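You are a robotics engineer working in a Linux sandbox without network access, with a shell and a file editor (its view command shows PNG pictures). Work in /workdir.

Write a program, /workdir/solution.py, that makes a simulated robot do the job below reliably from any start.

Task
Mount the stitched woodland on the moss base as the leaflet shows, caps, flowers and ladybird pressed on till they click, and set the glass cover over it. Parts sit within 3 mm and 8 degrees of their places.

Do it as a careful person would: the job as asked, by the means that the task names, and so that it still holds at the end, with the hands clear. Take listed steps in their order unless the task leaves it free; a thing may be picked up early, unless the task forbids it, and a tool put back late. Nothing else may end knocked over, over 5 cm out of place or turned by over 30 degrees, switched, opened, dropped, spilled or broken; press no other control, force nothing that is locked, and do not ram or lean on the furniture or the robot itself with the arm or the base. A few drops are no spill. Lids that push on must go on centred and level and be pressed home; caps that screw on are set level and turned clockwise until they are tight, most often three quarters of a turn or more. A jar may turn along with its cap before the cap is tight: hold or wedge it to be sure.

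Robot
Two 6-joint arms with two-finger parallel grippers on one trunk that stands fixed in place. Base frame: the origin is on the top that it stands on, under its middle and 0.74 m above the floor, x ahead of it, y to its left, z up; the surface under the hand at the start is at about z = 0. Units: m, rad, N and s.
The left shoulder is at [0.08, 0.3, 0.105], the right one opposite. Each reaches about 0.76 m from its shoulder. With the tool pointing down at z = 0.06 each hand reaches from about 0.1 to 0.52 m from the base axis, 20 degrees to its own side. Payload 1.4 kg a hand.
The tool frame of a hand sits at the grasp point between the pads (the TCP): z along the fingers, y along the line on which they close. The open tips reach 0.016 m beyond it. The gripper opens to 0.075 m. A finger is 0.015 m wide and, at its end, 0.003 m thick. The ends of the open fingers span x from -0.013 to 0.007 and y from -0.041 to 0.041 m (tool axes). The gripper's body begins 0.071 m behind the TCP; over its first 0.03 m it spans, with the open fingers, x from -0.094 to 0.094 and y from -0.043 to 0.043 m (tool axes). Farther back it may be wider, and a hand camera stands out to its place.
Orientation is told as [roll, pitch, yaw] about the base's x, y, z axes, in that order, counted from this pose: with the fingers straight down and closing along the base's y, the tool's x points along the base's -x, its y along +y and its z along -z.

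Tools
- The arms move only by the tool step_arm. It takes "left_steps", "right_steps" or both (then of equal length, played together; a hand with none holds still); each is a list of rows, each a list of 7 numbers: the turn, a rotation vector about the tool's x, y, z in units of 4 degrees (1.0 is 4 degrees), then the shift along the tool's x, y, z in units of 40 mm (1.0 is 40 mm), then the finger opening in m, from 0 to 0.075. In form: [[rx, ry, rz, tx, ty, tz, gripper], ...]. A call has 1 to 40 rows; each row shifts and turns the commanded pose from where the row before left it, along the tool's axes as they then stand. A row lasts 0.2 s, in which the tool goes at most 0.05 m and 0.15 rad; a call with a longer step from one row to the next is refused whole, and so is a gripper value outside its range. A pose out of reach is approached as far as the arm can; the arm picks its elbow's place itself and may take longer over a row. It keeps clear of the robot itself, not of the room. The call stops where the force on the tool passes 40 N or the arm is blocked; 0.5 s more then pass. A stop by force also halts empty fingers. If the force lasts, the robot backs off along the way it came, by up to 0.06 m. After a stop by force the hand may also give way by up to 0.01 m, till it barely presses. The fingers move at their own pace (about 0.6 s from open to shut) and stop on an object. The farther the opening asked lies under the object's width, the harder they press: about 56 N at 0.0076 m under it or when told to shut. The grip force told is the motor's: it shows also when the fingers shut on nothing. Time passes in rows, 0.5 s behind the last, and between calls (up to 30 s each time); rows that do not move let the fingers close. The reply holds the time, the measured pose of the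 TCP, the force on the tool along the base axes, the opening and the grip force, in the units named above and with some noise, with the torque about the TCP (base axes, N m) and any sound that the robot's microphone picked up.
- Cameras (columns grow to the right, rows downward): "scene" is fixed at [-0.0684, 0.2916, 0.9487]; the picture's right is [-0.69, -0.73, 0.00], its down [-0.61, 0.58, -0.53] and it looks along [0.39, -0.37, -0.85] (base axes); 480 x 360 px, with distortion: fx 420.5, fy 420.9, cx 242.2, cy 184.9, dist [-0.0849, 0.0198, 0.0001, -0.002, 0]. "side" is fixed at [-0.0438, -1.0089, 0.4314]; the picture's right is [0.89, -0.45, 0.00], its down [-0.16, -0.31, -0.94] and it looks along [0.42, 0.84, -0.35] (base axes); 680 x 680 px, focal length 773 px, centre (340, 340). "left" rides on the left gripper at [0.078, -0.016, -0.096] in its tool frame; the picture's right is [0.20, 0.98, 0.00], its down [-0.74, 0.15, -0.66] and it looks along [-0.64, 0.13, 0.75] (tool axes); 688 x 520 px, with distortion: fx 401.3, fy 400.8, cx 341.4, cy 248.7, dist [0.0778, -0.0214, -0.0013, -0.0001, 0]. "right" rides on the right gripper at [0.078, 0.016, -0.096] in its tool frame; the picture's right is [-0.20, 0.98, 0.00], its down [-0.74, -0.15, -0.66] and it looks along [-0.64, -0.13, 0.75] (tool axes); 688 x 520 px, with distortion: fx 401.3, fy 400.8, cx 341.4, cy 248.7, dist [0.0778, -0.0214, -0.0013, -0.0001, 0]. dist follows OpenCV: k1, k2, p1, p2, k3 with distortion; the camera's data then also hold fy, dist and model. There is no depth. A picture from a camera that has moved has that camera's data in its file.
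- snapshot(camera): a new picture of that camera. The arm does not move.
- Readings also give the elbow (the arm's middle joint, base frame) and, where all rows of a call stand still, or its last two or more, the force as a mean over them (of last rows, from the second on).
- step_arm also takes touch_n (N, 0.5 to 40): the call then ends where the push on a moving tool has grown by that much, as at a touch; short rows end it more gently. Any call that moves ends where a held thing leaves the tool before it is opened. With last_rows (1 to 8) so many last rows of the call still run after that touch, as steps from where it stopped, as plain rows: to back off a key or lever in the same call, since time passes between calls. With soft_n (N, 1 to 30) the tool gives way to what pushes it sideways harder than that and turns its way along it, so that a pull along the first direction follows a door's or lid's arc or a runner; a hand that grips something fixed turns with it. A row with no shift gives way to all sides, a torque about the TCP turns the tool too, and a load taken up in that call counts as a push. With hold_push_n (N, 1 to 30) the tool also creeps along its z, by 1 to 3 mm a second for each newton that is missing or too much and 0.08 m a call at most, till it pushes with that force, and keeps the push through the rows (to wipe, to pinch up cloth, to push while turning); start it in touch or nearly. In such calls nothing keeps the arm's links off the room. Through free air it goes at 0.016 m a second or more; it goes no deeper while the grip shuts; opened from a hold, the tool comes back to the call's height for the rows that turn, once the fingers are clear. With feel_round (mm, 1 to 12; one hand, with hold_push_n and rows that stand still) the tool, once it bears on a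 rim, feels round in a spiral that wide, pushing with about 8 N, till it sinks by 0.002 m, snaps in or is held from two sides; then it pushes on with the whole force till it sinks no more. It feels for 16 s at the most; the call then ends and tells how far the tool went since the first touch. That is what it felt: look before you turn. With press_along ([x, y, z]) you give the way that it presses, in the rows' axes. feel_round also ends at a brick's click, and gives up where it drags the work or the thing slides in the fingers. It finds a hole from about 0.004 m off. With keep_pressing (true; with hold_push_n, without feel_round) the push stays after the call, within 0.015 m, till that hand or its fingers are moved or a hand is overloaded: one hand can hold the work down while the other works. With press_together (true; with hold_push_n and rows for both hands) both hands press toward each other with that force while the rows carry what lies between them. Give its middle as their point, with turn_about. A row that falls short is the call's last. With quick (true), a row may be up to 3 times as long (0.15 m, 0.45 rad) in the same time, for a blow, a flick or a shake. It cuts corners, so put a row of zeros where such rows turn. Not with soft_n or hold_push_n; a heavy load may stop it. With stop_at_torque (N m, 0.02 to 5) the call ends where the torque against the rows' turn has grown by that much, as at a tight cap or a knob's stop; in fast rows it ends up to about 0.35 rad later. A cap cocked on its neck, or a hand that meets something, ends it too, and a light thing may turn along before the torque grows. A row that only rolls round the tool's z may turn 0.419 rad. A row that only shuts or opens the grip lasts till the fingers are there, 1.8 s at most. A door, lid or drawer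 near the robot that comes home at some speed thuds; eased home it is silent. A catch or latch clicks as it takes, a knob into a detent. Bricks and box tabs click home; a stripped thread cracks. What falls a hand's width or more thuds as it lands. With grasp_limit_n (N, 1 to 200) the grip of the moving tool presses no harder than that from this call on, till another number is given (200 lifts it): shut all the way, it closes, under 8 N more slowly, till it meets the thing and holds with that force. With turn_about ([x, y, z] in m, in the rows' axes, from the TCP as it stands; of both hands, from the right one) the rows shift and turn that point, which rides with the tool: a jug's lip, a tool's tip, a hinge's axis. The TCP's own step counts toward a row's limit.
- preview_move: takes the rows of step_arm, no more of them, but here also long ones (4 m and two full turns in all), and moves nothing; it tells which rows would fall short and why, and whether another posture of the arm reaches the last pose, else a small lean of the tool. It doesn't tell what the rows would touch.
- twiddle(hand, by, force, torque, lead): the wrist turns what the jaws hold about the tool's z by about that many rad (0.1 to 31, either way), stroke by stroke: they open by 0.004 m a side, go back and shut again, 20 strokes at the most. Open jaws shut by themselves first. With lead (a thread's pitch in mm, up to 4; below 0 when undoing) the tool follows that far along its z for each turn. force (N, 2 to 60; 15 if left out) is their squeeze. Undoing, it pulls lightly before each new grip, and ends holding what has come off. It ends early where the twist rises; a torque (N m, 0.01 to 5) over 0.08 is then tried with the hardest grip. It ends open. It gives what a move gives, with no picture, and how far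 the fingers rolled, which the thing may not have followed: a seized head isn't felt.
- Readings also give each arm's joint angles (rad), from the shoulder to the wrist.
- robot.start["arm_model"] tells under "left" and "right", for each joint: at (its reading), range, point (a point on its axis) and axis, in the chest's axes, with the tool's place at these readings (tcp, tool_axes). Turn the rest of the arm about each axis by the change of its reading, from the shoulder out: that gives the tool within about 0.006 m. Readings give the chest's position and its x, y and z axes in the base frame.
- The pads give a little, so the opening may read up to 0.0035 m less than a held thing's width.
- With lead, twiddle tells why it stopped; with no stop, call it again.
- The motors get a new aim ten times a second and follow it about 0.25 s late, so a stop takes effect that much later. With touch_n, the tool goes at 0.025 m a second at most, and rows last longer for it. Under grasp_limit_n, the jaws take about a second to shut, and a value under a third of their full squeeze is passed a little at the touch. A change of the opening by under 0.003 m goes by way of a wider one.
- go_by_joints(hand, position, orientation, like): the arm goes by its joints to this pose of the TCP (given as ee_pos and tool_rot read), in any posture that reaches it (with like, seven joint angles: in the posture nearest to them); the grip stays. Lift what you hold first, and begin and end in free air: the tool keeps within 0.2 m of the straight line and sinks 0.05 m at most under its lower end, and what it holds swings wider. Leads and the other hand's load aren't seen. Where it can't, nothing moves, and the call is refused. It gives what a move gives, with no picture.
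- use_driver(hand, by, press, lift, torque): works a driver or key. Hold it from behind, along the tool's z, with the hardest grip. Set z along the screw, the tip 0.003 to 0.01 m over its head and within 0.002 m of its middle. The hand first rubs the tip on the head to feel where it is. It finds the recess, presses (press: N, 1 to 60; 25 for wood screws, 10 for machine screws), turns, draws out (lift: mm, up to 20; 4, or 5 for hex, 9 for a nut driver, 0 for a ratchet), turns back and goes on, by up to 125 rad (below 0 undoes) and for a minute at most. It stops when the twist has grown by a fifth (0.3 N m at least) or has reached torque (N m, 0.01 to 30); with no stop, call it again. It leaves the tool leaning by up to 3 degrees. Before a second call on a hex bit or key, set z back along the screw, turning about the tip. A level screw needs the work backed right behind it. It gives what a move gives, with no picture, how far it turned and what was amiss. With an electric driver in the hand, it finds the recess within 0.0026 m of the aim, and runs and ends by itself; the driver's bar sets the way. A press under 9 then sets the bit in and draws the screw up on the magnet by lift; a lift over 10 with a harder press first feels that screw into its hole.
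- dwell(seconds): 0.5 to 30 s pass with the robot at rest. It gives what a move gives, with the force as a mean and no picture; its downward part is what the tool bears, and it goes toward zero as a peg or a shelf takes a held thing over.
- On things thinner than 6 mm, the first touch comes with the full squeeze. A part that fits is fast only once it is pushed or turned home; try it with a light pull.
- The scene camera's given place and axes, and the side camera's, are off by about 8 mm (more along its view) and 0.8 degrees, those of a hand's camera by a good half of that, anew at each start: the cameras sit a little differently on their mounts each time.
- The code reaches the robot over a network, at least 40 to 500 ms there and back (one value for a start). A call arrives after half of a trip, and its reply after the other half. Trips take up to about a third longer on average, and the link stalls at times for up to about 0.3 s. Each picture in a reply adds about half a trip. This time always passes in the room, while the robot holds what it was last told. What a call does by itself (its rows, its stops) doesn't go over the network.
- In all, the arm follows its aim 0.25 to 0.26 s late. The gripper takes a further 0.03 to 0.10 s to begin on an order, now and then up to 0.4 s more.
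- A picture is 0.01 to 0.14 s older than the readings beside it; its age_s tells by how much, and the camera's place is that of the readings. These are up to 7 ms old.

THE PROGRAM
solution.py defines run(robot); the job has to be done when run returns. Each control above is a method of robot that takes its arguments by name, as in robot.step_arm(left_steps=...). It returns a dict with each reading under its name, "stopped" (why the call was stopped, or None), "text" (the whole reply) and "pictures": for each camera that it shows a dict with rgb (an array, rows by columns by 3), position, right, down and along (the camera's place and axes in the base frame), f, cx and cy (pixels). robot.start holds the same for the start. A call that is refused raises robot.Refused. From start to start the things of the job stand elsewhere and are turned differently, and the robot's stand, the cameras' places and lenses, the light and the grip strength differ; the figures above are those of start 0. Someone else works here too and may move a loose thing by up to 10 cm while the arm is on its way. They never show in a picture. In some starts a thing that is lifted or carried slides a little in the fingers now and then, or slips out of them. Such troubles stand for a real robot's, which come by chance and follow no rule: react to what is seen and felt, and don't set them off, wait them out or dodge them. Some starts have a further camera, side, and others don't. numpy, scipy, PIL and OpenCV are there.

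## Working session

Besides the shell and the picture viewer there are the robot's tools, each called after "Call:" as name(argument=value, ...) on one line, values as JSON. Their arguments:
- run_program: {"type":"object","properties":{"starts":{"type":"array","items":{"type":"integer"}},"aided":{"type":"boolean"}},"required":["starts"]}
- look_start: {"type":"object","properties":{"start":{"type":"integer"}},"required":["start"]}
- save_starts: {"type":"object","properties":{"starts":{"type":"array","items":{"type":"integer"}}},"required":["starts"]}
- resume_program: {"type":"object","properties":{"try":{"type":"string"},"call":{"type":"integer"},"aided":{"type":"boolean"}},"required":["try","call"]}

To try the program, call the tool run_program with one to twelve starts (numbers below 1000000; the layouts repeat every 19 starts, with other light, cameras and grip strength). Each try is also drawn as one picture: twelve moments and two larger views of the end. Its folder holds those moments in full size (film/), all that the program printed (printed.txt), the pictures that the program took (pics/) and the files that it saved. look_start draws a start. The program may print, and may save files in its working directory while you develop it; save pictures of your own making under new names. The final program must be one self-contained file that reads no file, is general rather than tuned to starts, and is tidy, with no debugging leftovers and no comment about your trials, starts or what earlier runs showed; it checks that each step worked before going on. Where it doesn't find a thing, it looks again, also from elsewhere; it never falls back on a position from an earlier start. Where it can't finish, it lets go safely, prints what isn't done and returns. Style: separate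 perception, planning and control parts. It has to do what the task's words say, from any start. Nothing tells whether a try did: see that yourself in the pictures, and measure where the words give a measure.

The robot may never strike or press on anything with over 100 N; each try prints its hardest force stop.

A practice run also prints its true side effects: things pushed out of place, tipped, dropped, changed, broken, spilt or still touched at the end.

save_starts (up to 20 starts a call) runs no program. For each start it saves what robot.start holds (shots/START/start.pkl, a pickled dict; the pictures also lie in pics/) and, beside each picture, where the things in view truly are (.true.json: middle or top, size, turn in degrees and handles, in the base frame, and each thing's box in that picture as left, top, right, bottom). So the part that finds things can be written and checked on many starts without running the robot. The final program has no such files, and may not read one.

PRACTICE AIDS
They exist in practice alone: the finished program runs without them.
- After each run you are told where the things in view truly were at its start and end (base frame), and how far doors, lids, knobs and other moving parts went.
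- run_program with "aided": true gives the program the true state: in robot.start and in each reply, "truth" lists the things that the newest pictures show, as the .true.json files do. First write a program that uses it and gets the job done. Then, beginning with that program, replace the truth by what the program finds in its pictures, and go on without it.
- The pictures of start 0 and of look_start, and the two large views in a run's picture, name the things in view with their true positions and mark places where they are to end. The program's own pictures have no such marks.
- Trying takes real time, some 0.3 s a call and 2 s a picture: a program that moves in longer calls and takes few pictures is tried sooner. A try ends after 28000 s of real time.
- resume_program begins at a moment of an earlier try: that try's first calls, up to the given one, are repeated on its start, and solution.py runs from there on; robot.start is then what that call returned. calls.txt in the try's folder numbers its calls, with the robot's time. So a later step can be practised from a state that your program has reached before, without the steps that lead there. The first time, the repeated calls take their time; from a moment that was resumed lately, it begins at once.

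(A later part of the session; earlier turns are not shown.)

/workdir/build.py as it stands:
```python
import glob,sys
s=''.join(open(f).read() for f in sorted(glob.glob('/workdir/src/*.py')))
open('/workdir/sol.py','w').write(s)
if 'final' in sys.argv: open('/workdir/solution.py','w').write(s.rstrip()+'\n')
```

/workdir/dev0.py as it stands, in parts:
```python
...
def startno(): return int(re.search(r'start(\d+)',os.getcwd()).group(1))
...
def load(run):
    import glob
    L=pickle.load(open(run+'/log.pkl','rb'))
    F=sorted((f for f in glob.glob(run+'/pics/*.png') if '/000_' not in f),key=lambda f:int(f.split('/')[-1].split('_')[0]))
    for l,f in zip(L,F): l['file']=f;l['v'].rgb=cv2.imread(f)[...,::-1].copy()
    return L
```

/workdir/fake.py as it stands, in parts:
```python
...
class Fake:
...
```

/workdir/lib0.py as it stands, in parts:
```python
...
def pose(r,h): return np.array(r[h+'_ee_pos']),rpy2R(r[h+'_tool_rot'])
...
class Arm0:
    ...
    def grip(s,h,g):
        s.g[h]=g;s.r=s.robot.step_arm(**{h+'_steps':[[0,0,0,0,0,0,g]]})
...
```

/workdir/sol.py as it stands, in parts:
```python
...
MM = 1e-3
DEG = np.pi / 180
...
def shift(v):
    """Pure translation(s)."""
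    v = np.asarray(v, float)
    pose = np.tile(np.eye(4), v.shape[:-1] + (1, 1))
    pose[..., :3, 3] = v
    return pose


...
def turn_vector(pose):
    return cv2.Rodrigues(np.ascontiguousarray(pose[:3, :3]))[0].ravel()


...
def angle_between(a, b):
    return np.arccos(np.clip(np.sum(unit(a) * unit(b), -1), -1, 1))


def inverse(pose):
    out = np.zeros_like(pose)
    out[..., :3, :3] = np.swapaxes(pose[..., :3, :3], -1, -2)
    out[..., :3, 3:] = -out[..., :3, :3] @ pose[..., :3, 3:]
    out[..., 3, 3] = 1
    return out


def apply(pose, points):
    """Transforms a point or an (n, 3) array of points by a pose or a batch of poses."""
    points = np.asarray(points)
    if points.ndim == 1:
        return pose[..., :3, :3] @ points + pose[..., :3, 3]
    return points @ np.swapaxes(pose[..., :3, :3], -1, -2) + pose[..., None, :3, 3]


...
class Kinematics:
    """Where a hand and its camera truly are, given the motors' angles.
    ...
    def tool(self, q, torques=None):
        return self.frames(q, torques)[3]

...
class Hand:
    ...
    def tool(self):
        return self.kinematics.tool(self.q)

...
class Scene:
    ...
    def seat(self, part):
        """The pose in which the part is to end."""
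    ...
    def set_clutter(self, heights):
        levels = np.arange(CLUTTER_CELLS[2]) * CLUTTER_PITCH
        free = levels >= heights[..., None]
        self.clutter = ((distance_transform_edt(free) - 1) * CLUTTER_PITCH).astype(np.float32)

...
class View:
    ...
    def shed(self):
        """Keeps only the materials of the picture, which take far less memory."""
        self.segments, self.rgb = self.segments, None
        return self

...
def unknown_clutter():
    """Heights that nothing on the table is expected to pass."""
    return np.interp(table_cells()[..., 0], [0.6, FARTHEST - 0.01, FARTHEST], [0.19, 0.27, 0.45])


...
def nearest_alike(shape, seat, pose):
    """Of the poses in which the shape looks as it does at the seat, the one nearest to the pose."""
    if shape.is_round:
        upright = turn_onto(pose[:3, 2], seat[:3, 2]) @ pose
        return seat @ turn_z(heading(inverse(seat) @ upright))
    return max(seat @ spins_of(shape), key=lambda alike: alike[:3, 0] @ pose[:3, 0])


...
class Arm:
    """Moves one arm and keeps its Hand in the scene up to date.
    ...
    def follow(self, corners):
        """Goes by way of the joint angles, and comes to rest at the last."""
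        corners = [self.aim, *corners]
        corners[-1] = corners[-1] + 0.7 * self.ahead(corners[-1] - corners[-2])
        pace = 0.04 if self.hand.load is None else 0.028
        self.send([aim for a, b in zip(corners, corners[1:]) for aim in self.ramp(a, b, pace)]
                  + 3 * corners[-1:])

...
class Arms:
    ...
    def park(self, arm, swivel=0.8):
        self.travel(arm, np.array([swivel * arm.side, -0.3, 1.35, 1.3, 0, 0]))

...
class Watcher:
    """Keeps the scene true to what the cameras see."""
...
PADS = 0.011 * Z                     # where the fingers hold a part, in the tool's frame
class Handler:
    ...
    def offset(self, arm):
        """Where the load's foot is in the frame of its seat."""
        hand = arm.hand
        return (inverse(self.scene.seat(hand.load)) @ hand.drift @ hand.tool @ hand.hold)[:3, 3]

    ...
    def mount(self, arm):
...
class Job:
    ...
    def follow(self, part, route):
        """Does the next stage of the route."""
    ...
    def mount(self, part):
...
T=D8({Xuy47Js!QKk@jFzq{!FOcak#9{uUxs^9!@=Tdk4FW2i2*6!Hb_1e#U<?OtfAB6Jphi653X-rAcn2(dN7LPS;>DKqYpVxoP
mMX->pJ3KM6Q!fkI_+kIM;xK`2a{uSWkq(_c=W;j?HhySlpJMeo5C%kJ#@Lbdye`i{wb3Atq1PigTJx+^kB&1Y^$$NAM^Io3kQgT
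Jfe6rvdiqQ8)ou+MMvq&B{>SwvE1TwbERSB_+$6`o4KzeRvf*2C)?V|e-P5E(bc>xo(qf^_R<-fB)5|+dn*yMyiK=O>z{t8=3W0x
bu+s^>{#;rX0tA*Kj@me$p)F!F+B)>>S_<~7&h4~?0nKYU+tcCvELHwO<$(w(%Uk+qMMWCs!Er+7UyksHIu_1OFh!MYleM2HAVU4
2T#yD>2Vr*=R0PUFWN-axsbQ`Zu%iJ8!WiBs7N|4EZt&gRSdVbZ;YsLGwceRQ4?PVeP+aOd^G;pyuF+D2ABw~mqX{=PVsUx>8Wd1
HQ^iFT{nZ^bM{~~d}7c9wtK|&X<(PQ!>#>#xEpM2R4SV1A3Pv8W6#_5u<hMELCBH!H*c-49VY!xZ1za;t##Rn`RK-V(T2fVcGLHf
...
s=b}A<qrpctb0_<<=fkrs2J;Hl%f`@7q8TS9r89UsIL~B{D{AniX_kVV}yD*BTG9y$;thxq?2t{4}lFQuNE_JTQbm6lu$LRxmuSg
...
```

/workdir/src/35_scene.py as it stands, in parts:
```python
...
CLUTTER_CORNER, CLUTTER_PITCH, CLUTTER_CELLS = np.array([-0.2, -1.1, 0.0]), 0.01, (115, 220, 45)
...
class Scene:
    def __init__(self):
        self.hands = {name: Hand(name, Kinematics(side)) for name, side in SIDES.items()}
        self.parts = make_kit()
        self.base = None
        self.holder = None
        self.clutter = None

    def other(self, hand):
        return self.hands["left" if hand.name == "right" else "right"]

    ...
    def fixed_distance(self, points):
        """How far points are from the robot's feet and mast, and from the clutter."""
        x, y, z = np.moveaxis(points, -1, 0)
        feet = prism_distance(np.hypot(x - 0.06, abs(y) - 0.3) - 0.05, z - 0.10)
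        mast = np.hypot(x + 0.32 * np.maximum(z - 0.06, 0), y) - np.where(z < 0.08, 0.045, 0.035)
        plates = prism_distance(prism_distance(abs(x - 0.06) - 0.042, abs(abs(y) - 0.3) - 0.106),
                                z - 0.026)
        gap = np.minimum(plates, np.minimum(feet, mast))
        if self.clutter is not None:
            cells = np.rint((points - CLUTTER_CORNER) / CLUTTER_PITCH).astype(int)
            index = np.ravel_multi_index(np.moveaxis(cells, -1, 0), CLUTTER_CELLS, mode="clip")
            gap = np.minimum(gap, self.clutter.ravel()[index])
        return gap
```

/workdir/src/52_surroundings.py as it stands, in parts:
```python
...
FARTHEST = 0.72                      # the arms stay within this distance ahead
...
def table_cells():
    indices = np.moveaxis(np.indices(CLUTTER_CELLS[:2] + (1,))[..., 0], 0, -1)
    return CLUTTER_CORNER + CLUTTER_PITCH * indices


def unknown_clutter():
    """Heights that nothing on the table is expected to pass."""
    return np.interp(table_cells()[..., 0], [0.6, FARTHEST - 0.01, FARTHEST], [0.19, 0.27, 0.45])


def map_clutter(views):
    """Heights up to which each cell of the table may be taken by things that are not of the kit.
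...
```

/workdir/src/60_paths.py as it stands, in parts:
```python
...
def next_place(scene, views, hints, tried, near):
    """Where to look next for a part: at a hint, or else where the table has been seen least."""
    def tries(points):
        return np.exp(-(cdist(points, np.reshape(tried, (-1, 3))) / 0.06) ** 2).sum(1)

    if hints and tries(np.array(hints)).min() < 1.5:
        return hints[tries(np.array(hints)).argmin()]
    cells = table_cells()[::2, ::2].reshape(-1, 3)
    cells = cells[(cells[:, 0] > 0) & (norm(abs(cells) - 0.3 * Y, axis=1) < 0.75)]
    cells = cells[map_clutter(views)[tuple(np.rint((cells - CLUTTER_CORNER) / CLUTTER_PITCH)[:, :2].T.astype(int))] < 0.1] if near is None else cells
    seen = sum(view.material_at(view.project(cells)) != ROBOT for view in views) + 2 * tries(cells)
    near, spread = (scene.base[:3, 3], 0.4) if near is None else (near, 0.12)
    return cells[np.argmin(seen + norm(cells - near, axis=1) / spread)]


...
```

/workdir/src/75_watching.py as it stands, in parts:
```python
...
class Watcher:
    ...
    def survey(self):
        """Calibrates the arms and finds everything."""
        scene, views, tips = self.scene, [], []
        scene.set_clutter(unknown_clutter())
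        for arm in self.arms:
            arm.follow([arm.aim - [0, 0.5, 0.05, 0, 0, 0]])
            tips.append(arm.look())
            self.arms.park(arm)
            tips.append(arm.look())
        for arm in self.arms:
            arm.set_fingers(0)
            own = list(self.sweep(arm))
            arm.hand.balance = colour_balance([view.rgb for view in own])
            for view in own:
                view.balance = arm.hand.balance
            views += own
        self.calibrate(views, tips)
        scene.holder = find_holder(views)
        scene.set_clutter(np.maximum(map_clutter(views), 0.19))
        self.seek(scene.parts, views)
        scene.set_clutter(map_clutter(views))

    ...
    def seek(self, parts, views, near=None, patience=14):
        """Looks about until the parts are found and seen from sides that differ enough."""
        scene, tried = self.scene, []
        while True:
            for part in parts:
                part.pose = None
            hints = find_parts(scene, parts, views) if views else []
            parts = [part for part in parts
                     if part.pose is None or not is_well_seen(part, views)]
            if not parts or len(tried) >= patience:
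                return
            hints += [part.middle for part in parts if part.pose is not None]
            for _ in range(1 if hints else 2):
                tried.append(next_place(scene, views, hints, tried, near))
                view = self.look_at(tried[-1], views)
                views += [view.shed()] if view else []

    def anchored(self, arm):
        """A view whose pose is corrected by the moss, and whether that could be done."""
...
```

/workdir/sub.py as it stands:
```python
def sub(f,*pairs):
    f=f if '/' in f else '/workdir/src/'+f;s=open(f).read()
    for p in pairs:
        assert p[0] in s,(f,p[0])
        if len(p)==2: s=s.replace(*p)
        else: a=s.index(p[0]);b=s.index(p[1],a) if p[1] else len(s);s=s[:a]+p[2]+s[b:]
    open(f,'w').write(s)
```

```bash
cd /workdir && cat >> src/90_job.py <<'E'
def run(robot):
    job = Job(robot)
    try:
        job.watcher.survey()
        for part in job.scene.parts:
            job.mount(part)
    except Trouble as trouble:
        print(f"Giving up: {trouble}.")
    for arm in job.arms:
        with suppress(Trouble):
            job.arms.park(arm)
    missing = [part.name for part in job.scene.parts if not part.mounted]
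    print(f"Not done: {', '.join(missing)}." if missing else "The woodland is mounted and covered.")


E
python3 build.py
cat > devrun.py <<'E'
"""tracing wrapper round sol.py for practice runs"""
from dev0 import *
import sol,copy,functools,traceback
ST=dict(n=0,clock=0.,depth=0,job=None,truth=None,views=[],calls=[],f=None,tag='',save=True,robot=None)
def tr(*a):
    if ST['f'] is None: ST['f']=open('trace.txt','a',buffering=1)
    print('%4d %6.1f %5.0f'%(ST['n'],ST['clock'],time.process_time()),' '*ST['depth'],*a,file=ST['f'])
def mm(v): return np.round(np.asarray(v)/MM,1)
def ps(T): return '%s r%s'%(mm(T[:3,3]),np.round(turn_vector(T)/DEG,1))
class Rob:
    def __init__(s,robot): s.robot=robot;s.Refused=robot.Refused;s.start=robot.start;ST['truth']=robot.start.get('truth');ST['robot']=s
    def __getattr__(s,k):
        def f(**a):
            ST['n']+=1
            try: r=getattr(s.robot,k)(**a)
            except s.Refused as e: tr('REFUSED',k,str(e)[:200]);raise
            if r.get('truth'): ST['truth']=r['truth']
            ST['clock']=r.get('clock',ST['clock'])
            if k!='snapshot':
                ST['calls'].append((ST['n'],k,a,{x:y for x,y in r.items() if x not in('pictures','truth')}))
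                extra=[l for l in r['text'].splitlines() if not re.match(r'(left|right)_|clock|chest',l)]
                if r.get('stopped') or any(re.search('sound|hear|click|thud|reach|left the|slid',l) for l in extra): tr('!!',k,r.get('stopped'),' | '.join(extra)[:300])
            return r
        return f
def traced(cls,name,show=lambda *a,**k:'',after=None):
    old=getattr(cls,name)
    @functools.wraps(old)
    def f(*a,**k):
        tr('>',name,show(*a,**k));ST['depth']+=1;tag=ST['tag'];ST['tag']=tag+'/'+name
        try:
            r=old(*a,**k)
            if after: tr('=',after(r,*a,**k))
            return r
        except Exception as e: tr('X',name,type(e).__name__,e);raise
        finally: ST['depth']-=1;ST['tag']=tag
    setattr(cls,name,f)
def noted(cls,name,after):
    old=getattr(cls,name)
    @functools.wraps(old)
    def f(*a,**k):
        r=old(*a,**k);tr(name,after(r,*a,**k));return r
    setattr(cls,name,f)
def state(S):
    return dict(base=S.base,holder=S.holder,poses={p.name:None if p.pose is None else p.pose.copy() for p in S.parts},mounted=[p.name for p in S.parts if p.mounted],
        hands={n:dict(q=h.q,opening=h.opening,load=h.load and h.load.name,hold=h.hold,drift=h.drift,errors=h.kinematics.errors,balance=h.balance) for n,h in S.hands.items()})
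_look=Arm.look
def look(s):
    v=_look(s);k=v.k=len(ST['views']);c=copy.copy(v);c.rgb=None
    if ST['save']: os.makedirs('v',exist_ok=True);cv2.imwrite('v/%03d.png'%k,v.rgb[...,::-1],[cv2.IMWRITE_PNG_COMPRESSION,1])
    ST['views'].append(dict(v=c,tag=ST['tag'],n=ST['n'],truth=ST['truth'],state=state(ST['job'].scene)));tr('look',s.name,'#%d'%k)
    with open('views.pkl','ab') as f: pickle.dump(ST['views'][-1],f)
    return v
Arm.look=look
def rs(r): return 'cost %.1f %s %s %s%s%s'%(r.cost,r.hand and r.hand.name,r.grip and gs(r.grip),'pick ' if r.pick else '','spot ' if r.spot is not None else '','takers' if r.takers else '')
def gs(g): return '%d/%d/%d'%(g.width/MM,apply(g.pose,Z*.011)[2]/MM+.5,np.round(np.arctan2(g.pose[2,0],-g.pose[2,2])/DEG))
def frc(a): return 'F%s w%.1f'%(np.array(a.reply[a.name+'_contact_force']),a.hand.opening/MM)
exec(open('/workdir/traces.py').read())
def cache_name(): return '/workdir/cache/%d.pkl'%startno()
def save_cache(job):
    S=job.scene;os.makedirs('/workdir/cache',exist_ok=True)
    pickle.dump(dict(state(S),clutter=S.clutter.astype('f2'),moss=job.watcher.moss),open(cache_name(),'wb'))
def restore(S,d):
    S.base,S.holder=d['base'],d['holder']
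    if 'clutter' in d: S.clutter=d['clutter'].astype('f4')
    for p in S.parts: p.pose=d['poses'][p.name];p.mounted=p.name in d['mounted']
    for n,h in S.hands.items(): h.kinematics=Kinematics(h.side,d['hands'][n]['errors']);h.balance=d['hands'][n]['balance']
_init=Job.__init__
def init(s,robot): _init(s,robot);ST['job']=s
Job.__init__=init
_survey=Watcher.survey
def survey(s):
    if ST.get('cached') and os.path.exists(cache_name()):
        d=pickle.load(open(cache_name(),'rb'));s.scene.set_clutter(unknown_clutter())
        for arm in s.arms: arm.follow([arm.aim-[0,.5,.05,0,0,0]]);s.arms.park(arm)
        restore(s.scene,d);s.moss=d['moss']
    else: _survey(s);save_cache(ST['job'])
    tr('missing',[p.name for p in s.scene.parts if p.pose is None])
Watcher.survey=survey
def wrap_run(robot,f=None,**o):
    ST.update(o)
    try: (f or sol.run)(Rob(robot))
    except Exception: tr(traceback.format_exc());print(traceback.format_exc()[-400:])
    finally: pickle.dump(dict(calls=ST['calls'],state=state(ST['job'].scene)),open('end.pkl','wb'));print('cpu %.0f views %d'%(time.process_time(),len(ST['views'])))
E
cat > traces.py <<'E'
for m in('survey','calibrate','post_observer'): traced(Watcher,m)
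traced(Watcher,'seek',lambda s,parts,*a,**k:[p.name for p in parts][:3],lambda r,s,parts,*a,**k:[(p.name,None if p.pose is None else ps(p.pose)) for p in parts][:3])
noted(Watcher,'anchored',lambda r,s,a:'%s %s drift@base %s'%(a.name,r[1],ps(inverse(s.scene.base)@a.hand.drift@s.scene.base)))
noted(Watcher,'measure_load',lambda r,s,a,v:'%s %.2f hold-grip %s'%(a.name,r,ps(shift(-PADS)@a.hand.hold@a.hand.grip.pose@shift(PADS))))
traced(Handler,'pick',lambda s,a,p,r:(a.name,p.name,ps(p.pose)))
traced(Handler,'mount',lambda s,a:(a.name,a.hand.load.name))
traced(Handler,'close_on',lambda s,a,p,g,*x:(a.name,p.name,gs(g)),lambda r,s,a,*x:frc(a))
for m in('let_go','set_down','hand_over','carry_over'): traced(Handler,m,lambda s,a,*x:a.name)
noted(Handler,'measure',lambda r,s,a:'offset %s tilt %.1f'%(mm(s.offset(a)),angle_between(a.hand.load.pose[:3,2],Z)/DEG))
traced(Handler,'check_seated',after=lambda r,s,p,v:ps(inverse(nearest_alike(p.shape,s.scene.seat(p),p.pose))@p.pose))
noted(Arm,'glide',lambda r,a,*t,**k:'%s miss %s %s %s'%(a.name,mm(apply(a.hand.tool,PADS)-apply(t[-1],PADS)),frc(a),k.get('force','')))
noted(Arm,'settle',lambda r,a,t,p,*x:'%s miss %s'%(a.name,mm(apply(a.hand.tool,p)-apply(t,p))))
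noted(Arms,'travel',lambda r,s,a,g,*x:'%s %s miss %s'%(a.name,np.round(g,2),mm(a.hand.tool[:3,3]-a.hand.kinematics.tool(g)[:3,3])))
noted(RoutePlanner,'plan',lambda r,s:s.part.name+' '+rs(r))
noted(RoutePlanner,'plan_aside',lambda r,s,*a:s.part.name+' '+rs(r))
traced(Job,'clear_way');traced(Job,'recover',lambda s,p,t:str(t))
E
cat > rl.py <<'E'
"""loading traced runs"""
from dev0 import *
import glob
def rdir(r,s): return glob.glob('/workdir/runs/%03d_start%d'%(r,s))[0]
def views(d):
    L=[];f=open(d+'/views.pkl','rb')
    while True:
        try: L.append(pickle.load(f))
        except Exception: break
    for k,l in enumerate(L): l['v'].file=d+'/v/%03d.png'%k
    return L
def rgb(v): v.rgb=cv2.imread(v.file)[...,::-1].copy();return v
def scene_of(d):
    S=Scene();S.base,S.holder=d['base'],d['holder']
    if 'clutter' in d: S.clutter=d['clutter'].astype('f4')
    for p in S.parts: p.pose=d['poses'][p.name];p.mounted=p.name in d['mounted']
    for n,h in S.hands.items():
        e=d['hands'][n];h.kinematics=Kinematics(h.side,e['errors']);h.balance,h.q,h.opening,h.hold,h.drift=e['balance'],e['q'],e['opening'],e['hold'],e['drift'];h.load=e['load'] and S.part(e['load'])
    return S
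E
cat > solution.py <<'E'
import sys;sys.path.insert(0,'/workdir')
from devrun import *
def run(robot): wrap_run(robot,cached=True)
E
mkdir -p tmp/999_start0 && cd tmp/999_start0 && rm -f trace.txt && python3 -c "
import sys;sys.path.insert(0,'/workdir')
import solution,fake
solution.run(fake.Fake())" ; tail -30 trace.txt; tail -2 ../train3.log
```

```text
Giving up: no free way for the left hand.
Not done: inner acorn, outer acorn, snail, short stalk, medium stalk, tall stalk, tall fern, short fern, short stem, tall stem, yellow cap, white flower, brown cap, blue flower, red cap, ladybird, cover.
cpu 1 views 1
   0    0.0     0  > survey 
   2    0.0     1   look left #0
   2    0.0     1   X survey NoWay no free way for the left hand
   3    0.0     1  travel right [-0.8  -0.3   1.35  1.3   0.    0.  ] miss [-2.1  0.9  2.3]
3000 584 0.2948
3250 632 0.2882
```

```bash
cd /workdir && python3 - <<'E'
from sub import sub
sub('35_scene.py',("""        self.clutter = None

    def other""","""        self.clutter = None
        self.sought = list(self.parts)

    def other"""),
("""        gap = np.minimum(plates, np.minimum(feet, mast))
""","""        gap = np.minimum(plates, np.minimum(feet, mast))
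        unseen = [part.shape.height for part in self.sought if part.pose is None]
        if unseen:
            off_feet = np.hypot(x - 0.06, abs(y) - 0.3)
            gap = np.minimum(gap, z - np.minimum(max(unseen) + 0.01, off_feet + 0.03))
"""),
('''from the robot's feet and mast, and from the clutter."""''','''from the robot's stand, the clutter and where sought parts may be."""'''))
sub('52_surroundings.py',("""    \"\"\"Heights that nothing on the table is expected to pass.\"\"\"
    return np.interp(table_cells()[..., 0], [0.6, FARTHEST - 0.01, FARTHEST], [0.19, 0.27, 0.45])""",
"""    \"\"\"Heights that things at the back of the table are not expected to pass.\"\"\"
    return np.interp(table_cells()[..., 0], [0.46, 0.6, FARTHEST - 0.01, FARTHEST],
                     [0, 0.19, 0.27, 0.45])"""))
sub('75_watching.py',("scene.set_clutter(np.maximum(map_clutter(views), 0.19))","scene.set_clutter(map_clutter(views))"),
("""        scene, tried = self.scene, []
""","""        scene, tried = self.scene, []
        scene.sought = parts
"""),
("""            if not parts or len(tried) >= patience:
                return
""","""            if not parts or len(tried) >= patience:
                break
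"""),
("""                views += [view.shed()] if view else []
""","""                views += [view.shed()] if view else []
        scene.sought = []
"""))
sub('60_paths.py',("""    cells = cells[map_clutter(views)""","""    seen = sum(""","""    cells = cells[scene.clutter_distance(cells + 0.05 * Z) > 0]
"""))
sub('35_scene.py',("""        if self.clutter is not None:
            cells""","",'''        return np.minimum(gap, self.clutter_distance(points))

    def clutter_distance(self, points):
        cells = np.rint((points - CLUTTER_CORNER) / CLUTTER_PITCH).astype(int)
        index = np.ravel_multi_index(np.moveaxis(cells, -1, 0), CLUTTER_CELLS, mode="clip")
        return self.clutter.ravel()[index]


'''))
E
python3 build.py; cd tmp/999_start0 && rm -f trace.txt views.pkl && python3 -c "
import sys;sys.path.insert(0,'/workdir')
import solution,fake
solution.run(fake.Fake())" ; tail -50 trace.txt
```

```text
Giving up: the moss base is not in sight.
Not done: inner acorn, outer acorn, snail, short stalk, medium stalk, tall stalk, tall fern, short fern, short stem, tall stem, yellow cap, white flower, brown cap, blue flower, red cap, ladybird, cover.
cpu 4 views 28
  15    0.0     1   look left #5
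  16    0.0     1   travel left [ 1.35  0.03  1.28  1.45 -0.7  -1.65] miss [2.  1.1 0.8]
  17    0.0     1   look left #6
  18    0.0     1   travel left [ 0.6   0.03  1.28  1.45 -0.7  -1.65] miss [-2.2 -1.8  1.7]
  19    0.0     1   look left #7
  20    0.0     1   travel left [-0.15  0.03  1.28  1.45 -0.7  -1.65] miss [ 1.2 -1.9  0.8]
  21    0.0     1   look left #8
  22    0.0     1   travel left [-0.9   0.03  1.28  1.45 -0.7  -1.65] miss [-2.   2.1  1.7]
  23    0.0     1   look left #9
  24    0.0     1   travel left [ 0.   -0.12  1.44  1.45  0.    0.  ] miss [-4.5  2.3  1.3]
  25    0.0     1   look left #10
  26    0.0     1   travel left [-0.75 -0.12  1.44  1.45  0.    0.  ] miss [ 1.8 -5.   0.8]
  27    0.0     1   look left #11
  28    0.0     1   travel left [-1.3  -0.08  1.45  1.42  0.85  1.7 ] miss [ 0.7 -3.6 -3.4]
  29    0.0     1   look left #12
  30    0.0     1   travel left [-0.55 -0.08  1.45  1.42  0.85  1.7 ] miss [-3.6  2.4  5.7]
  31    0.0     1   look left #13
  32    0.0     1   travel left [ 0.2  -0.08  1.45  1.42  0.85  1.7 ] miss [ 2.5  1.9 -3.4]
  33    0.0     1   look left #14
  34    0.0     1   travel left [ 0.95 -0.08  1.45  1.42  0.85  1.7 ] miss [-2.8 -3.3  5.7]
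  35    0.0     1   look left #15
  37    0.0     1   travel right [-0.75 -0.12  1.44  1.45 -0.   -0.  ] miss [-0.   1.1 -4.7]
  38    0.0     1   look right #16
  39    0.0     1   travel right [-1.5  -0.12  1.44  1.45 -0.   -0.  ] miss [-0.9 -1.   7. ]
  40    0.0     1   look right #17
  41    0.0     1   travel right [-1.35  0.03  1.28  1.45  0.7   1.65] miss [ 2.  -1.1  0.8]
  42    0.0     1   look right #18
  43    0.0     1   travel right [-0.6   0.03  1.28  1.45  0.7   1.65] miss [-2.2  1.7  1.7]
  44    0.0     1   look right #19
  45    0.0     1   travel right [0.15 0.03 1.28 1.45 0.7  1.65] miss [1.2 1.9 0.8]
  46    0.0     1   look right #20
  47    0.0     1   travel right [0.9  0.03 1.28 1.45 0.7  1.65] miss [-1.9 -2.1  1.7]
  48    0.0     1   look right #21
  49    0.0     2   travel right [-0.   -0.12  1.44  1.45 -0.   -0.  ] miss [-4.5 -2.4  1.3]
  50    0.0     2   look right #22
  51    0.0     2   travel right [ 0.75 -0.12  1.44  1.45 -0.   -0.  ] miss [1.8 4.9 0.8]
  52    0.0     2   look right #23
  53    0.0     2   travel right [ 1.3  -0.08  1.45  1.42 -0.85 -1.7 ] miss [ 0.8  3.6 -3.4]
  54    0.0     2   look right #24
  55    0.0     2   travel right [ 0.55 -0.08  1.45  1.42 -0.85 -1.7 ] miss [-3.6 -2.5  5.7]
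  56    0.0     2   look right #25
  57    0.0     2   travel right [-0.2  -0.08  1.45  1.42 -0.85 -1.7 ] miss [ 2.4 -2.  -3.4]
  58    0.0     2   look right #26
  59    0.0     2   travel right [-0.95 -0.08  1.45  1.42 -0.85 -1.7 ] miss [-2.8  3.3  5.7]
  60    0.0     2   look right #27
  60    0.0     2   > calibrate 
  60    0.0     4    X calibrate Trouble the moss base is not in sight
  60    0.0     4   X survey Trouble the moss base is not in sight
  61    0.0     4  travel left [ 0.8  -0.3   1.35  1.3   0.    0.  ] miss [ 0.4 -2.9  8.5]
  62    0.0     4  travel right [-0.8  -0.3   1.35  1.3   0.    0.  ] miss [0.4 2.8 8.5]
numpy/_core/fromnumeric.py:3860: RuntimeWarning: Mean of empty slice.
  return _methods._mean(a, axis=axis, dtype=dtype,
numpy/_core/_methods.py:136: RuntimeWarning: invalid value encountered in divide
  ret = um.true_divide(
/workdir/sol.py:714: RuntimeWarning: invalid value encountered in cast
  return np.array(labels, np.uint8)[..., 0], np.rint(shares).astype(np.uint8)[..., 0]
```

Call:
run_program(starts=[0,2,3], aided=true)

```text
start 0: the program ran to its end; ended at 2768 s after 1369 calls; force stops 0; side effects: wd cap1 is still touched; wd flower1 is still touched; picture: runs/013_start0/film.png
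truly, at the start (base frame, m): moss base middle [0.316, -0.13, 0.017], turned -90.0 degrees; stitched snail middle [0.514, 0.139, 0.018], turned -112.0 degrees; stitched acorn middle [0.113, -0.031, 0.021], turned 73.0 degrees; stitched acorn middle [0.478, -0.073, 0.021], turned 152.0 degrees; tall fern middle [0.578, 0.173, 0.005], turned -175.0 degrees; short fern middle [0.492, 0.222, 0.005], turned 6.0 degrees; short toadstool stalk middle [0.565, 0.217, 0.023], turned 133.0 degrees; medium toadstool stalk middle [0.525, 0.321, 0.033], turned 141.0 degrees; tall toadstool stalk middle [0.421, 0.19, 0.05], turned -90.0 degrees; short flower stem middle [0.088, 0.065, 0.027], turned -18.0 degrees; tall flower stem middle [0.421, 0.12, 0.046], turned -90.0 degrees; glass cover middle [0.243, -0.502, 0.091], turned 56.0 degrees; toadstool cap middle [0.459, -0.292, 0.009], turned 30.0 degrees; toadstool cap middle [0.321, -0.287, 0.01], turned -137.0 degrees; toadstool cap middle [0.223, -0.298, 0.014], turned -45.0 degrees; flower head middle [0.464, -0.025, 0.009], turned 169.0 degrees
truly, at the end (base frame, m): moss base middle [0.313, -0.121, 0.017], turned -94.0 degrees; stitched snail middle [0.251, -0.104, 0.049], turned -97.0 degrees; stitched acorn middle [0.266, -0.173, 0.044], turned -97.0 degrees; stitched acorn middle [0.293, -0.098, 0.043], turned 108.0 degrees; tall fern middle [0.419, -0.025, 0.005], turned 27.0 degrees; short fern middle [0.226, -0.01, 0.013], turned -34.0 degrees; short toadstool stalk middle [0.278, -0.134, 0.042], turned 46.0 degrees; medium toadstool stalk middle [0.525, 0.321, 0.033], turned 140.0 degrees; tall toadstool stalk middle [0.31, -0.023, 0.033], turned -168.0 degrees; short flower stem middle [0.215, -0.225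, 0.007], turned -151.0 degrees; tall flower stem middle [0.248, 0.498, 0.007], turned -3.0 degrees; glass cover middle [0.242, -0.502, 0.091], turned 56.0 degrees; toadstool cap middle [0.411, 0.344, 0.009], turned 15.0 degrees; toadstool cap middle [0.345, 0.058, 0.193], turned -130.0 degrees; toadstool cap middle [0.223, -0.298, 0.014], turned -45.0 degrees; flower head middle [0.083, 0.074, 0.009], turned -149.0 degrees
 right hand did not get hold of the short fern.
Trying again: the right hand did not get hold of the short fern.
Trying again: the right hand did not get hold of the short fern.
Trying again: the right hand did not get hold of the short fern.
Trying again: the right hand did not get hold of the short fern.
Trying again: the moss base is not where it was.
Trying again: the moss base is not where it was.
Trying again: the moss base is not where it was.
Trying again: the moss base is not where it was.
Trying again: the moss base is not where it was.
Trying again: the moss base is not where it was.
Trying again: the moss base is not where it was.
Trying again: the moss base is not where it was.
Trying again: the moss base is not where it was.
Trying again: the moss base is not where it was.
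Trying again: the moss base is not where it was.
Trying again: the moss base is not where it was.
Trying again: the yellow cap is not where it was.
Trying again: the yellow cap is not where it was.
Trying again: no free way for the left hand.
Trying again: the left hand did not get hold of the yellow cap.
Trying again: no free way for the left hand.
Trying again: the moss base is not where it was.
Trying again: the moss base is not where it was.
Trying again: the moss base is not where it was.
Trying again: the moss base is not where it was.
Trying again: the moss base is not where it was.
Trying again: the moss base is not where it was.
Trying again: the moss base is not where it was.
Trying again: the moss base is not where it was.
Trying again: the moss base is not where it was.
Trying again: the moss base is not where it was.
Trying again: the moss base is not where it was.
Trying again: the moss base is not where it was.
Trying again: the moss base is not where it was.
Trying again: the moss base is not where it was.
Trying again: the moss base is not where it was.
Trying again: the moss base is not where it was.
Trying again: the moss base is not where it was.
Trying again: the moss base is not where it was.
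Trying again: the moss base is not where it was.
rt), grips)
                             ~~~~~~~~~~~~~~~^^^^^^^^^^^
  File "/workdir/sol.py", line 577, in seat
    return bearer.pose @ shift(Z * bearer.shape.pieces[-1][1][:, 2].min())
           ~~~~~~~~~~~~^~~~~~~~~~~~~~~~~~~~~~~~~~~~~~~~~~~~~~~~~~~~~~~~~~~
ValueError: matmul: Input operand 0 does not have enough dimensions (has 0, gufunc core with signature (n?,k),(k,m?)->(n?,m?) requires 1)

cpu 178 views 413

start 2: the program ran to its end; ended at 2854 s after 1959 calls; force stops 0; side effects: wd fern1 is still touched; wd stem1 is still touched; picture: runs/013_start2/film.png
truly, at the start (base frame, m): moss base middle [0.316, -0.03, 0.017], turned -90.0 degrees; stitched snail middle [0.133, 0.406, 0.018], turned -48.0 degrees; stitched acorn middle [0.472, 0.096, 0.021], turned -49.0 degrees; stitched acorn middle [0.526, 0.278, 0.021], turned 65.0 degrees; tall fern middle [0.581, 0.201, 0.005], turned -52.0 degrees; short fern middle [0.456, -0.073, 0.005], turned 51.0 degrees; short toadstool stalk middle [0.585, 0.292, 0.023], turned -87.0 degrees; medium toadstool stalk middle [0.132, 0.06, 0.033], turned 98.0 degrees; tall toadstool stalk middle [0.421, 0.29, 0.05], turned -90.0 degrees; short flower stem middle [0.324, 0.101, 0.027], turned -58.0 degrees; tall flower stem middle [0.421, 0.22, 0.046], turned -90.0 degrees; glass cover middle [0.248, -0.399, 0.091], turned 81.0 degrees; toadstool cap middle [0.448, -0.256, 0.009], turned 90.0 degrees; toadstool cap middle [0.305, -0.241, 0.01], turned 118.0 degrees; toadstool cap middle [0.159, -0.19, 0.014], turned 24.0 degrees; flower head middle [0.178, 0.308, 0.009], turned 29.0 degrees
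truly, at the end (base frame, m): moss base middle [0.315, -0.033, 0.017], turned -89.0 degrees; stitched snail middle [0.133, 0.406, 0.018], turned -48.0 degrees; stitched acorn middle [0.294, -0.012, 0.043], turned 125.0 degrees; stitched acorn middle [0.254, -0.065, 0.055], turned -57.0 degrees; tall fern middle [0.21, -0.481, 0.016], turned -46.0 degrees; short fern middle [0.277, -0.145, 0.079], turned 42.0 degrees; short toadstool stalk middle [0.585, 0.292, 0.023], turned -87.0 degrees; medium toadstool stalk middle [0.132, 0.06, 0.033], turned 98.0 degrees; tall toadstool stalk middle [0.347, -0.035, 0.066], turned -123.0 degrees; short flower stem middle [0.266, 0.022, 0.061], turned -56.0 degrees; tall flower stem middle [0.307, -0.102, 0.085], turned -133.0 degrees; glass cover middle [0.308, -0.435, 0.091], turned 81.0 degrees; toadstool cap middle [0.448, -0.256, 0.009], turned 90.0 degrees; toadstool cap middle [0.305, -0.241, 0.01], turned 118.0 degrees; toadstool cap middle [0.159, -0.19, 0.014], turned 24.0 degrees; flower head middle [0.178, 0.308, 0.009], turned 29.0 degrees
Trying again: the inner acorn did not go home.
Trying again: the outer acorn did not go home.
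Trying again: the outer acorn did not go home.
Trying again: the outer acorn did not go home.
Trying again: the outer acorn did not go home.
Trying again: the outer acorn did not go home.
Trying again: the outer acorn does not sit in its place.
Trying again: the tall stalk did not go home.
Trying again: the tall stalk did not go home.
Trying again: the tall stalk did not go home.
Trying again: the tall stalk did not go home.
Trying again: the tall stalk did not go home.
Trying again: the tall stalk did not go home.
Trying again: the right hand fell short of its aim.
Trying again: the tall fern did not go home.
Trying again: the moss base is not where it was.
Trying again: the tall fern did not go home.
Trying again: the tall fern did not go home.
Trying again: the tall fern did not go home.
Trying again: the short fern is not where it was.
Trying again: the short fern did not go home.
Trying again: no free way for the left hand.
Trying again: the short fern did not go home.
Trying again: the short fern did not go home.
Trying again: the short fern did not go home.
Trying again: the moss base is not where it was.
Trying again: the short stem did not go home.
Trying again: the short stem did not go home.
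Trying again: the short stem did not go home.
Trying again: the moss base is not where it was.
Trying again: the moss base is not where it was.
Trying again: the tall stem did not go home.
Trying again: the tall stem did not go home.
Trying again: the tall stem did not go home.
Trying again: the tall stem did not go home.
Trying again: the tall stem did not go home.
Trying again: the tall stem did not go home.
rt), grips)
                             ~~~~~~~~~~~~~~~^^^^^^^^^^^
  File "/workdir/sol.py", line 577, in seat
    return bearer.pose @ shift(Z * bearer.shape.pieces[-1][1][:, 2].min())
           ~~~~~~~~~~~~^~~~~~~~~~~~~~~~~~~~~~~~~~~~~~~~~~~~~~~~~~~~~~~~~~~
ValueError: matmul: Input operand 0 does not have enough dimensions (has 0, gufunc core with signature (n?,k),(k,m?)->(n?,m?) requires 1)

cpu 275 views 667

start 3: the program ran to its end; ended at 3826 s after 2489 calls; force stops 0; side effects: wd cap0 is still touched; picture: runs/013_start3/film.png
truly, at the start (base frame, m): moss base middle [0.317, -0.008, 0.017], turned -87.0 degrees; stitched snail middle [0.164, 0.332, 0.018], turned -134.0 degrees; stitched acorn middle [0.135, 0.069, 0.021], turned 11.0 degrees; stitched acorn middle [0.31, 0.445, 0.027], turned -114.0 degrees; tall fern middle [0.551, 0.333, 0.005], turned -149.0 degrees; short fern middle [0.463, 0.099, 0.005], turned -2.0 degrees; short toadstool stalk middle [0.129, 0.172, 0.023], turned -99.0 degrees; medium toadstool stalk middle [0.187, 0.225, 0.033], turned -35.0 degrees; tall toadstool stalk middle [0.421, 0.34, 0.05], turned -90.0 degrees; short flower stem middle [0.51, 0.472, 0.027], turned -175.0 degrees; tall flower stem middle [0.421, 0.27, 0.046], turned -90.0 degrees; glass cover middle [0.264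, -0.378, 0.091], turned -95.0 degrees; toadstool cap middle [0.439, -0.371, 0.009], turned -177.0 degrees; toadstool cap middle [0.339, -0.212, 0.01], turned 88.0 degrees; toadstool cap middle [0.111, -0.126, 0.014], turned -136.0 degrees; flower head middle [0.392, 0.197, 0.027], turned -139.0 degrees
truly, at the end (base frame, m): moss base middle [0.318, -0.004, 0.017], turned -88.0 degrees; stitched snail middle [0.267, 0.122, 0.014], turned 7.0 degrees; stitched acorn middle [0.255, 0.04, 0.044], turned -150.0 degrees; stitched acorn middle [0.265, -0.05, 0.043], turned 149.0 degrees; tall fern middle [0.269, -0.527, 0.012], turned 40.0 degrees; short fern middle [0.363, -0.051, 0.064], turned 93.0 degrees; short toadstool stalk middle [0.288, -0.046, 0.042], turned 149.0 degrees; medium toadstool stalk middle [0.324, 0.044, 0.055], turned -8.0 degrees; tall toadstool stalk middle [0.35, -0.006, 0.066], turned -161.0 degrees; short flower stem middle [0.252, 0.107, 0.007], turned 90.0 degrees; tall flower stem middle [0.285, 0.04, 0.041], turned 43.0 degrees; glass cover middle [0.264, -0.378, 0.091], turned -95.0 degrees; toadstool cap middle [0.286, -0.035, 0.111], turned -90.0 degrees; toadstool cap middle [0.339, -0.212, 0.01], turned 88.0 degrees; toadstool cap middle [0.111, -0.126, 0.014], turned -136.0 degrees; flower head middle [0.392, 0.197, 0.027], turned -139.0 degrees
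 of the snail.
Trying again: out of the right hand's reach.
Trying again: the short stalk did not go home.
Trying again: the short stalk did not go home.
Trying again: the short stalk did not go home.
Trying again: the short stalk did not go home.
Trying again: the short stalk did not go home.
Trying again: the short stalk did not go home.
Trying again: the medium stalk did not go home.
Trying again: the medium stalk did not go home.
Trying again: the medium stalk did not go home.
Trying again: the medium stalk did not go home.
Trying again: the left hand fell short of its aim.
Trying again: the medium stalk does not sit in its place.
Trying again: the right hand did not get hold of the tall fern.
Trying again: the moss base is not where it was.
Trying again: the moss base is not where it was.
Trying again: the moss base is not where it was.
Trying again: the moss base is not where it was.
Trying again: the moss base is not where it was.
Trying again: the short fern did not go home.
Trying again: the short fern did not go home.
Trying again: the short fern did not go home.
Trying again: the short fern did not go home.
Trying again: the short fern does not sit in its place.
Trying again: the short stem did not go home.
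Trying again: the moss base is not where it was.
Trying again: the moss base is not where it was.
Trying again: the moss base is not where it was.
Trying again: the moss base is not where it was.
Trying again: the moss base is not where it was.
Trying again: the tall stem did not go home.
Trying again: the tall stem did not go home.
Trying again: the tall stem did not go home.
Trying again: the tall stem did not go home.
Trying again: the tall stem did not go home.
Trying again: the tall stem did not go home.
Trying again: the yellow cap did not go home.
Trying again: the yellow cap did not go home.
Trying again: the yellow cap did not go home.
Trying again: the yellow cap did not go home.
Trying again: the yellow cap did not go home.
Trying again: the yellow cap did not go home.
Trying again: the white flower is not where it was.
rt), grips)
                             ~~~~~~~~~~~~~~~^^^^^^^^^^^
  File "/workdir/sol.py", line 577, in seat
    return bearer.pose @ shift(Z * bearer.shape.pieces[-1][1][:, 2].min())
           ~~~~~~~~~~~~^~~~~~~~~~~~~~~~~~~~~~~~~~~~~~~~~~~~~~~~~~~~~~~~~~~
ValueError: matmul: Input operand 0 does not have enough dimensions (has 0, gufunc core with signature (n?,k),(k,m?)->(n?,m?) requires 1)

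cpu 324 views 820
```

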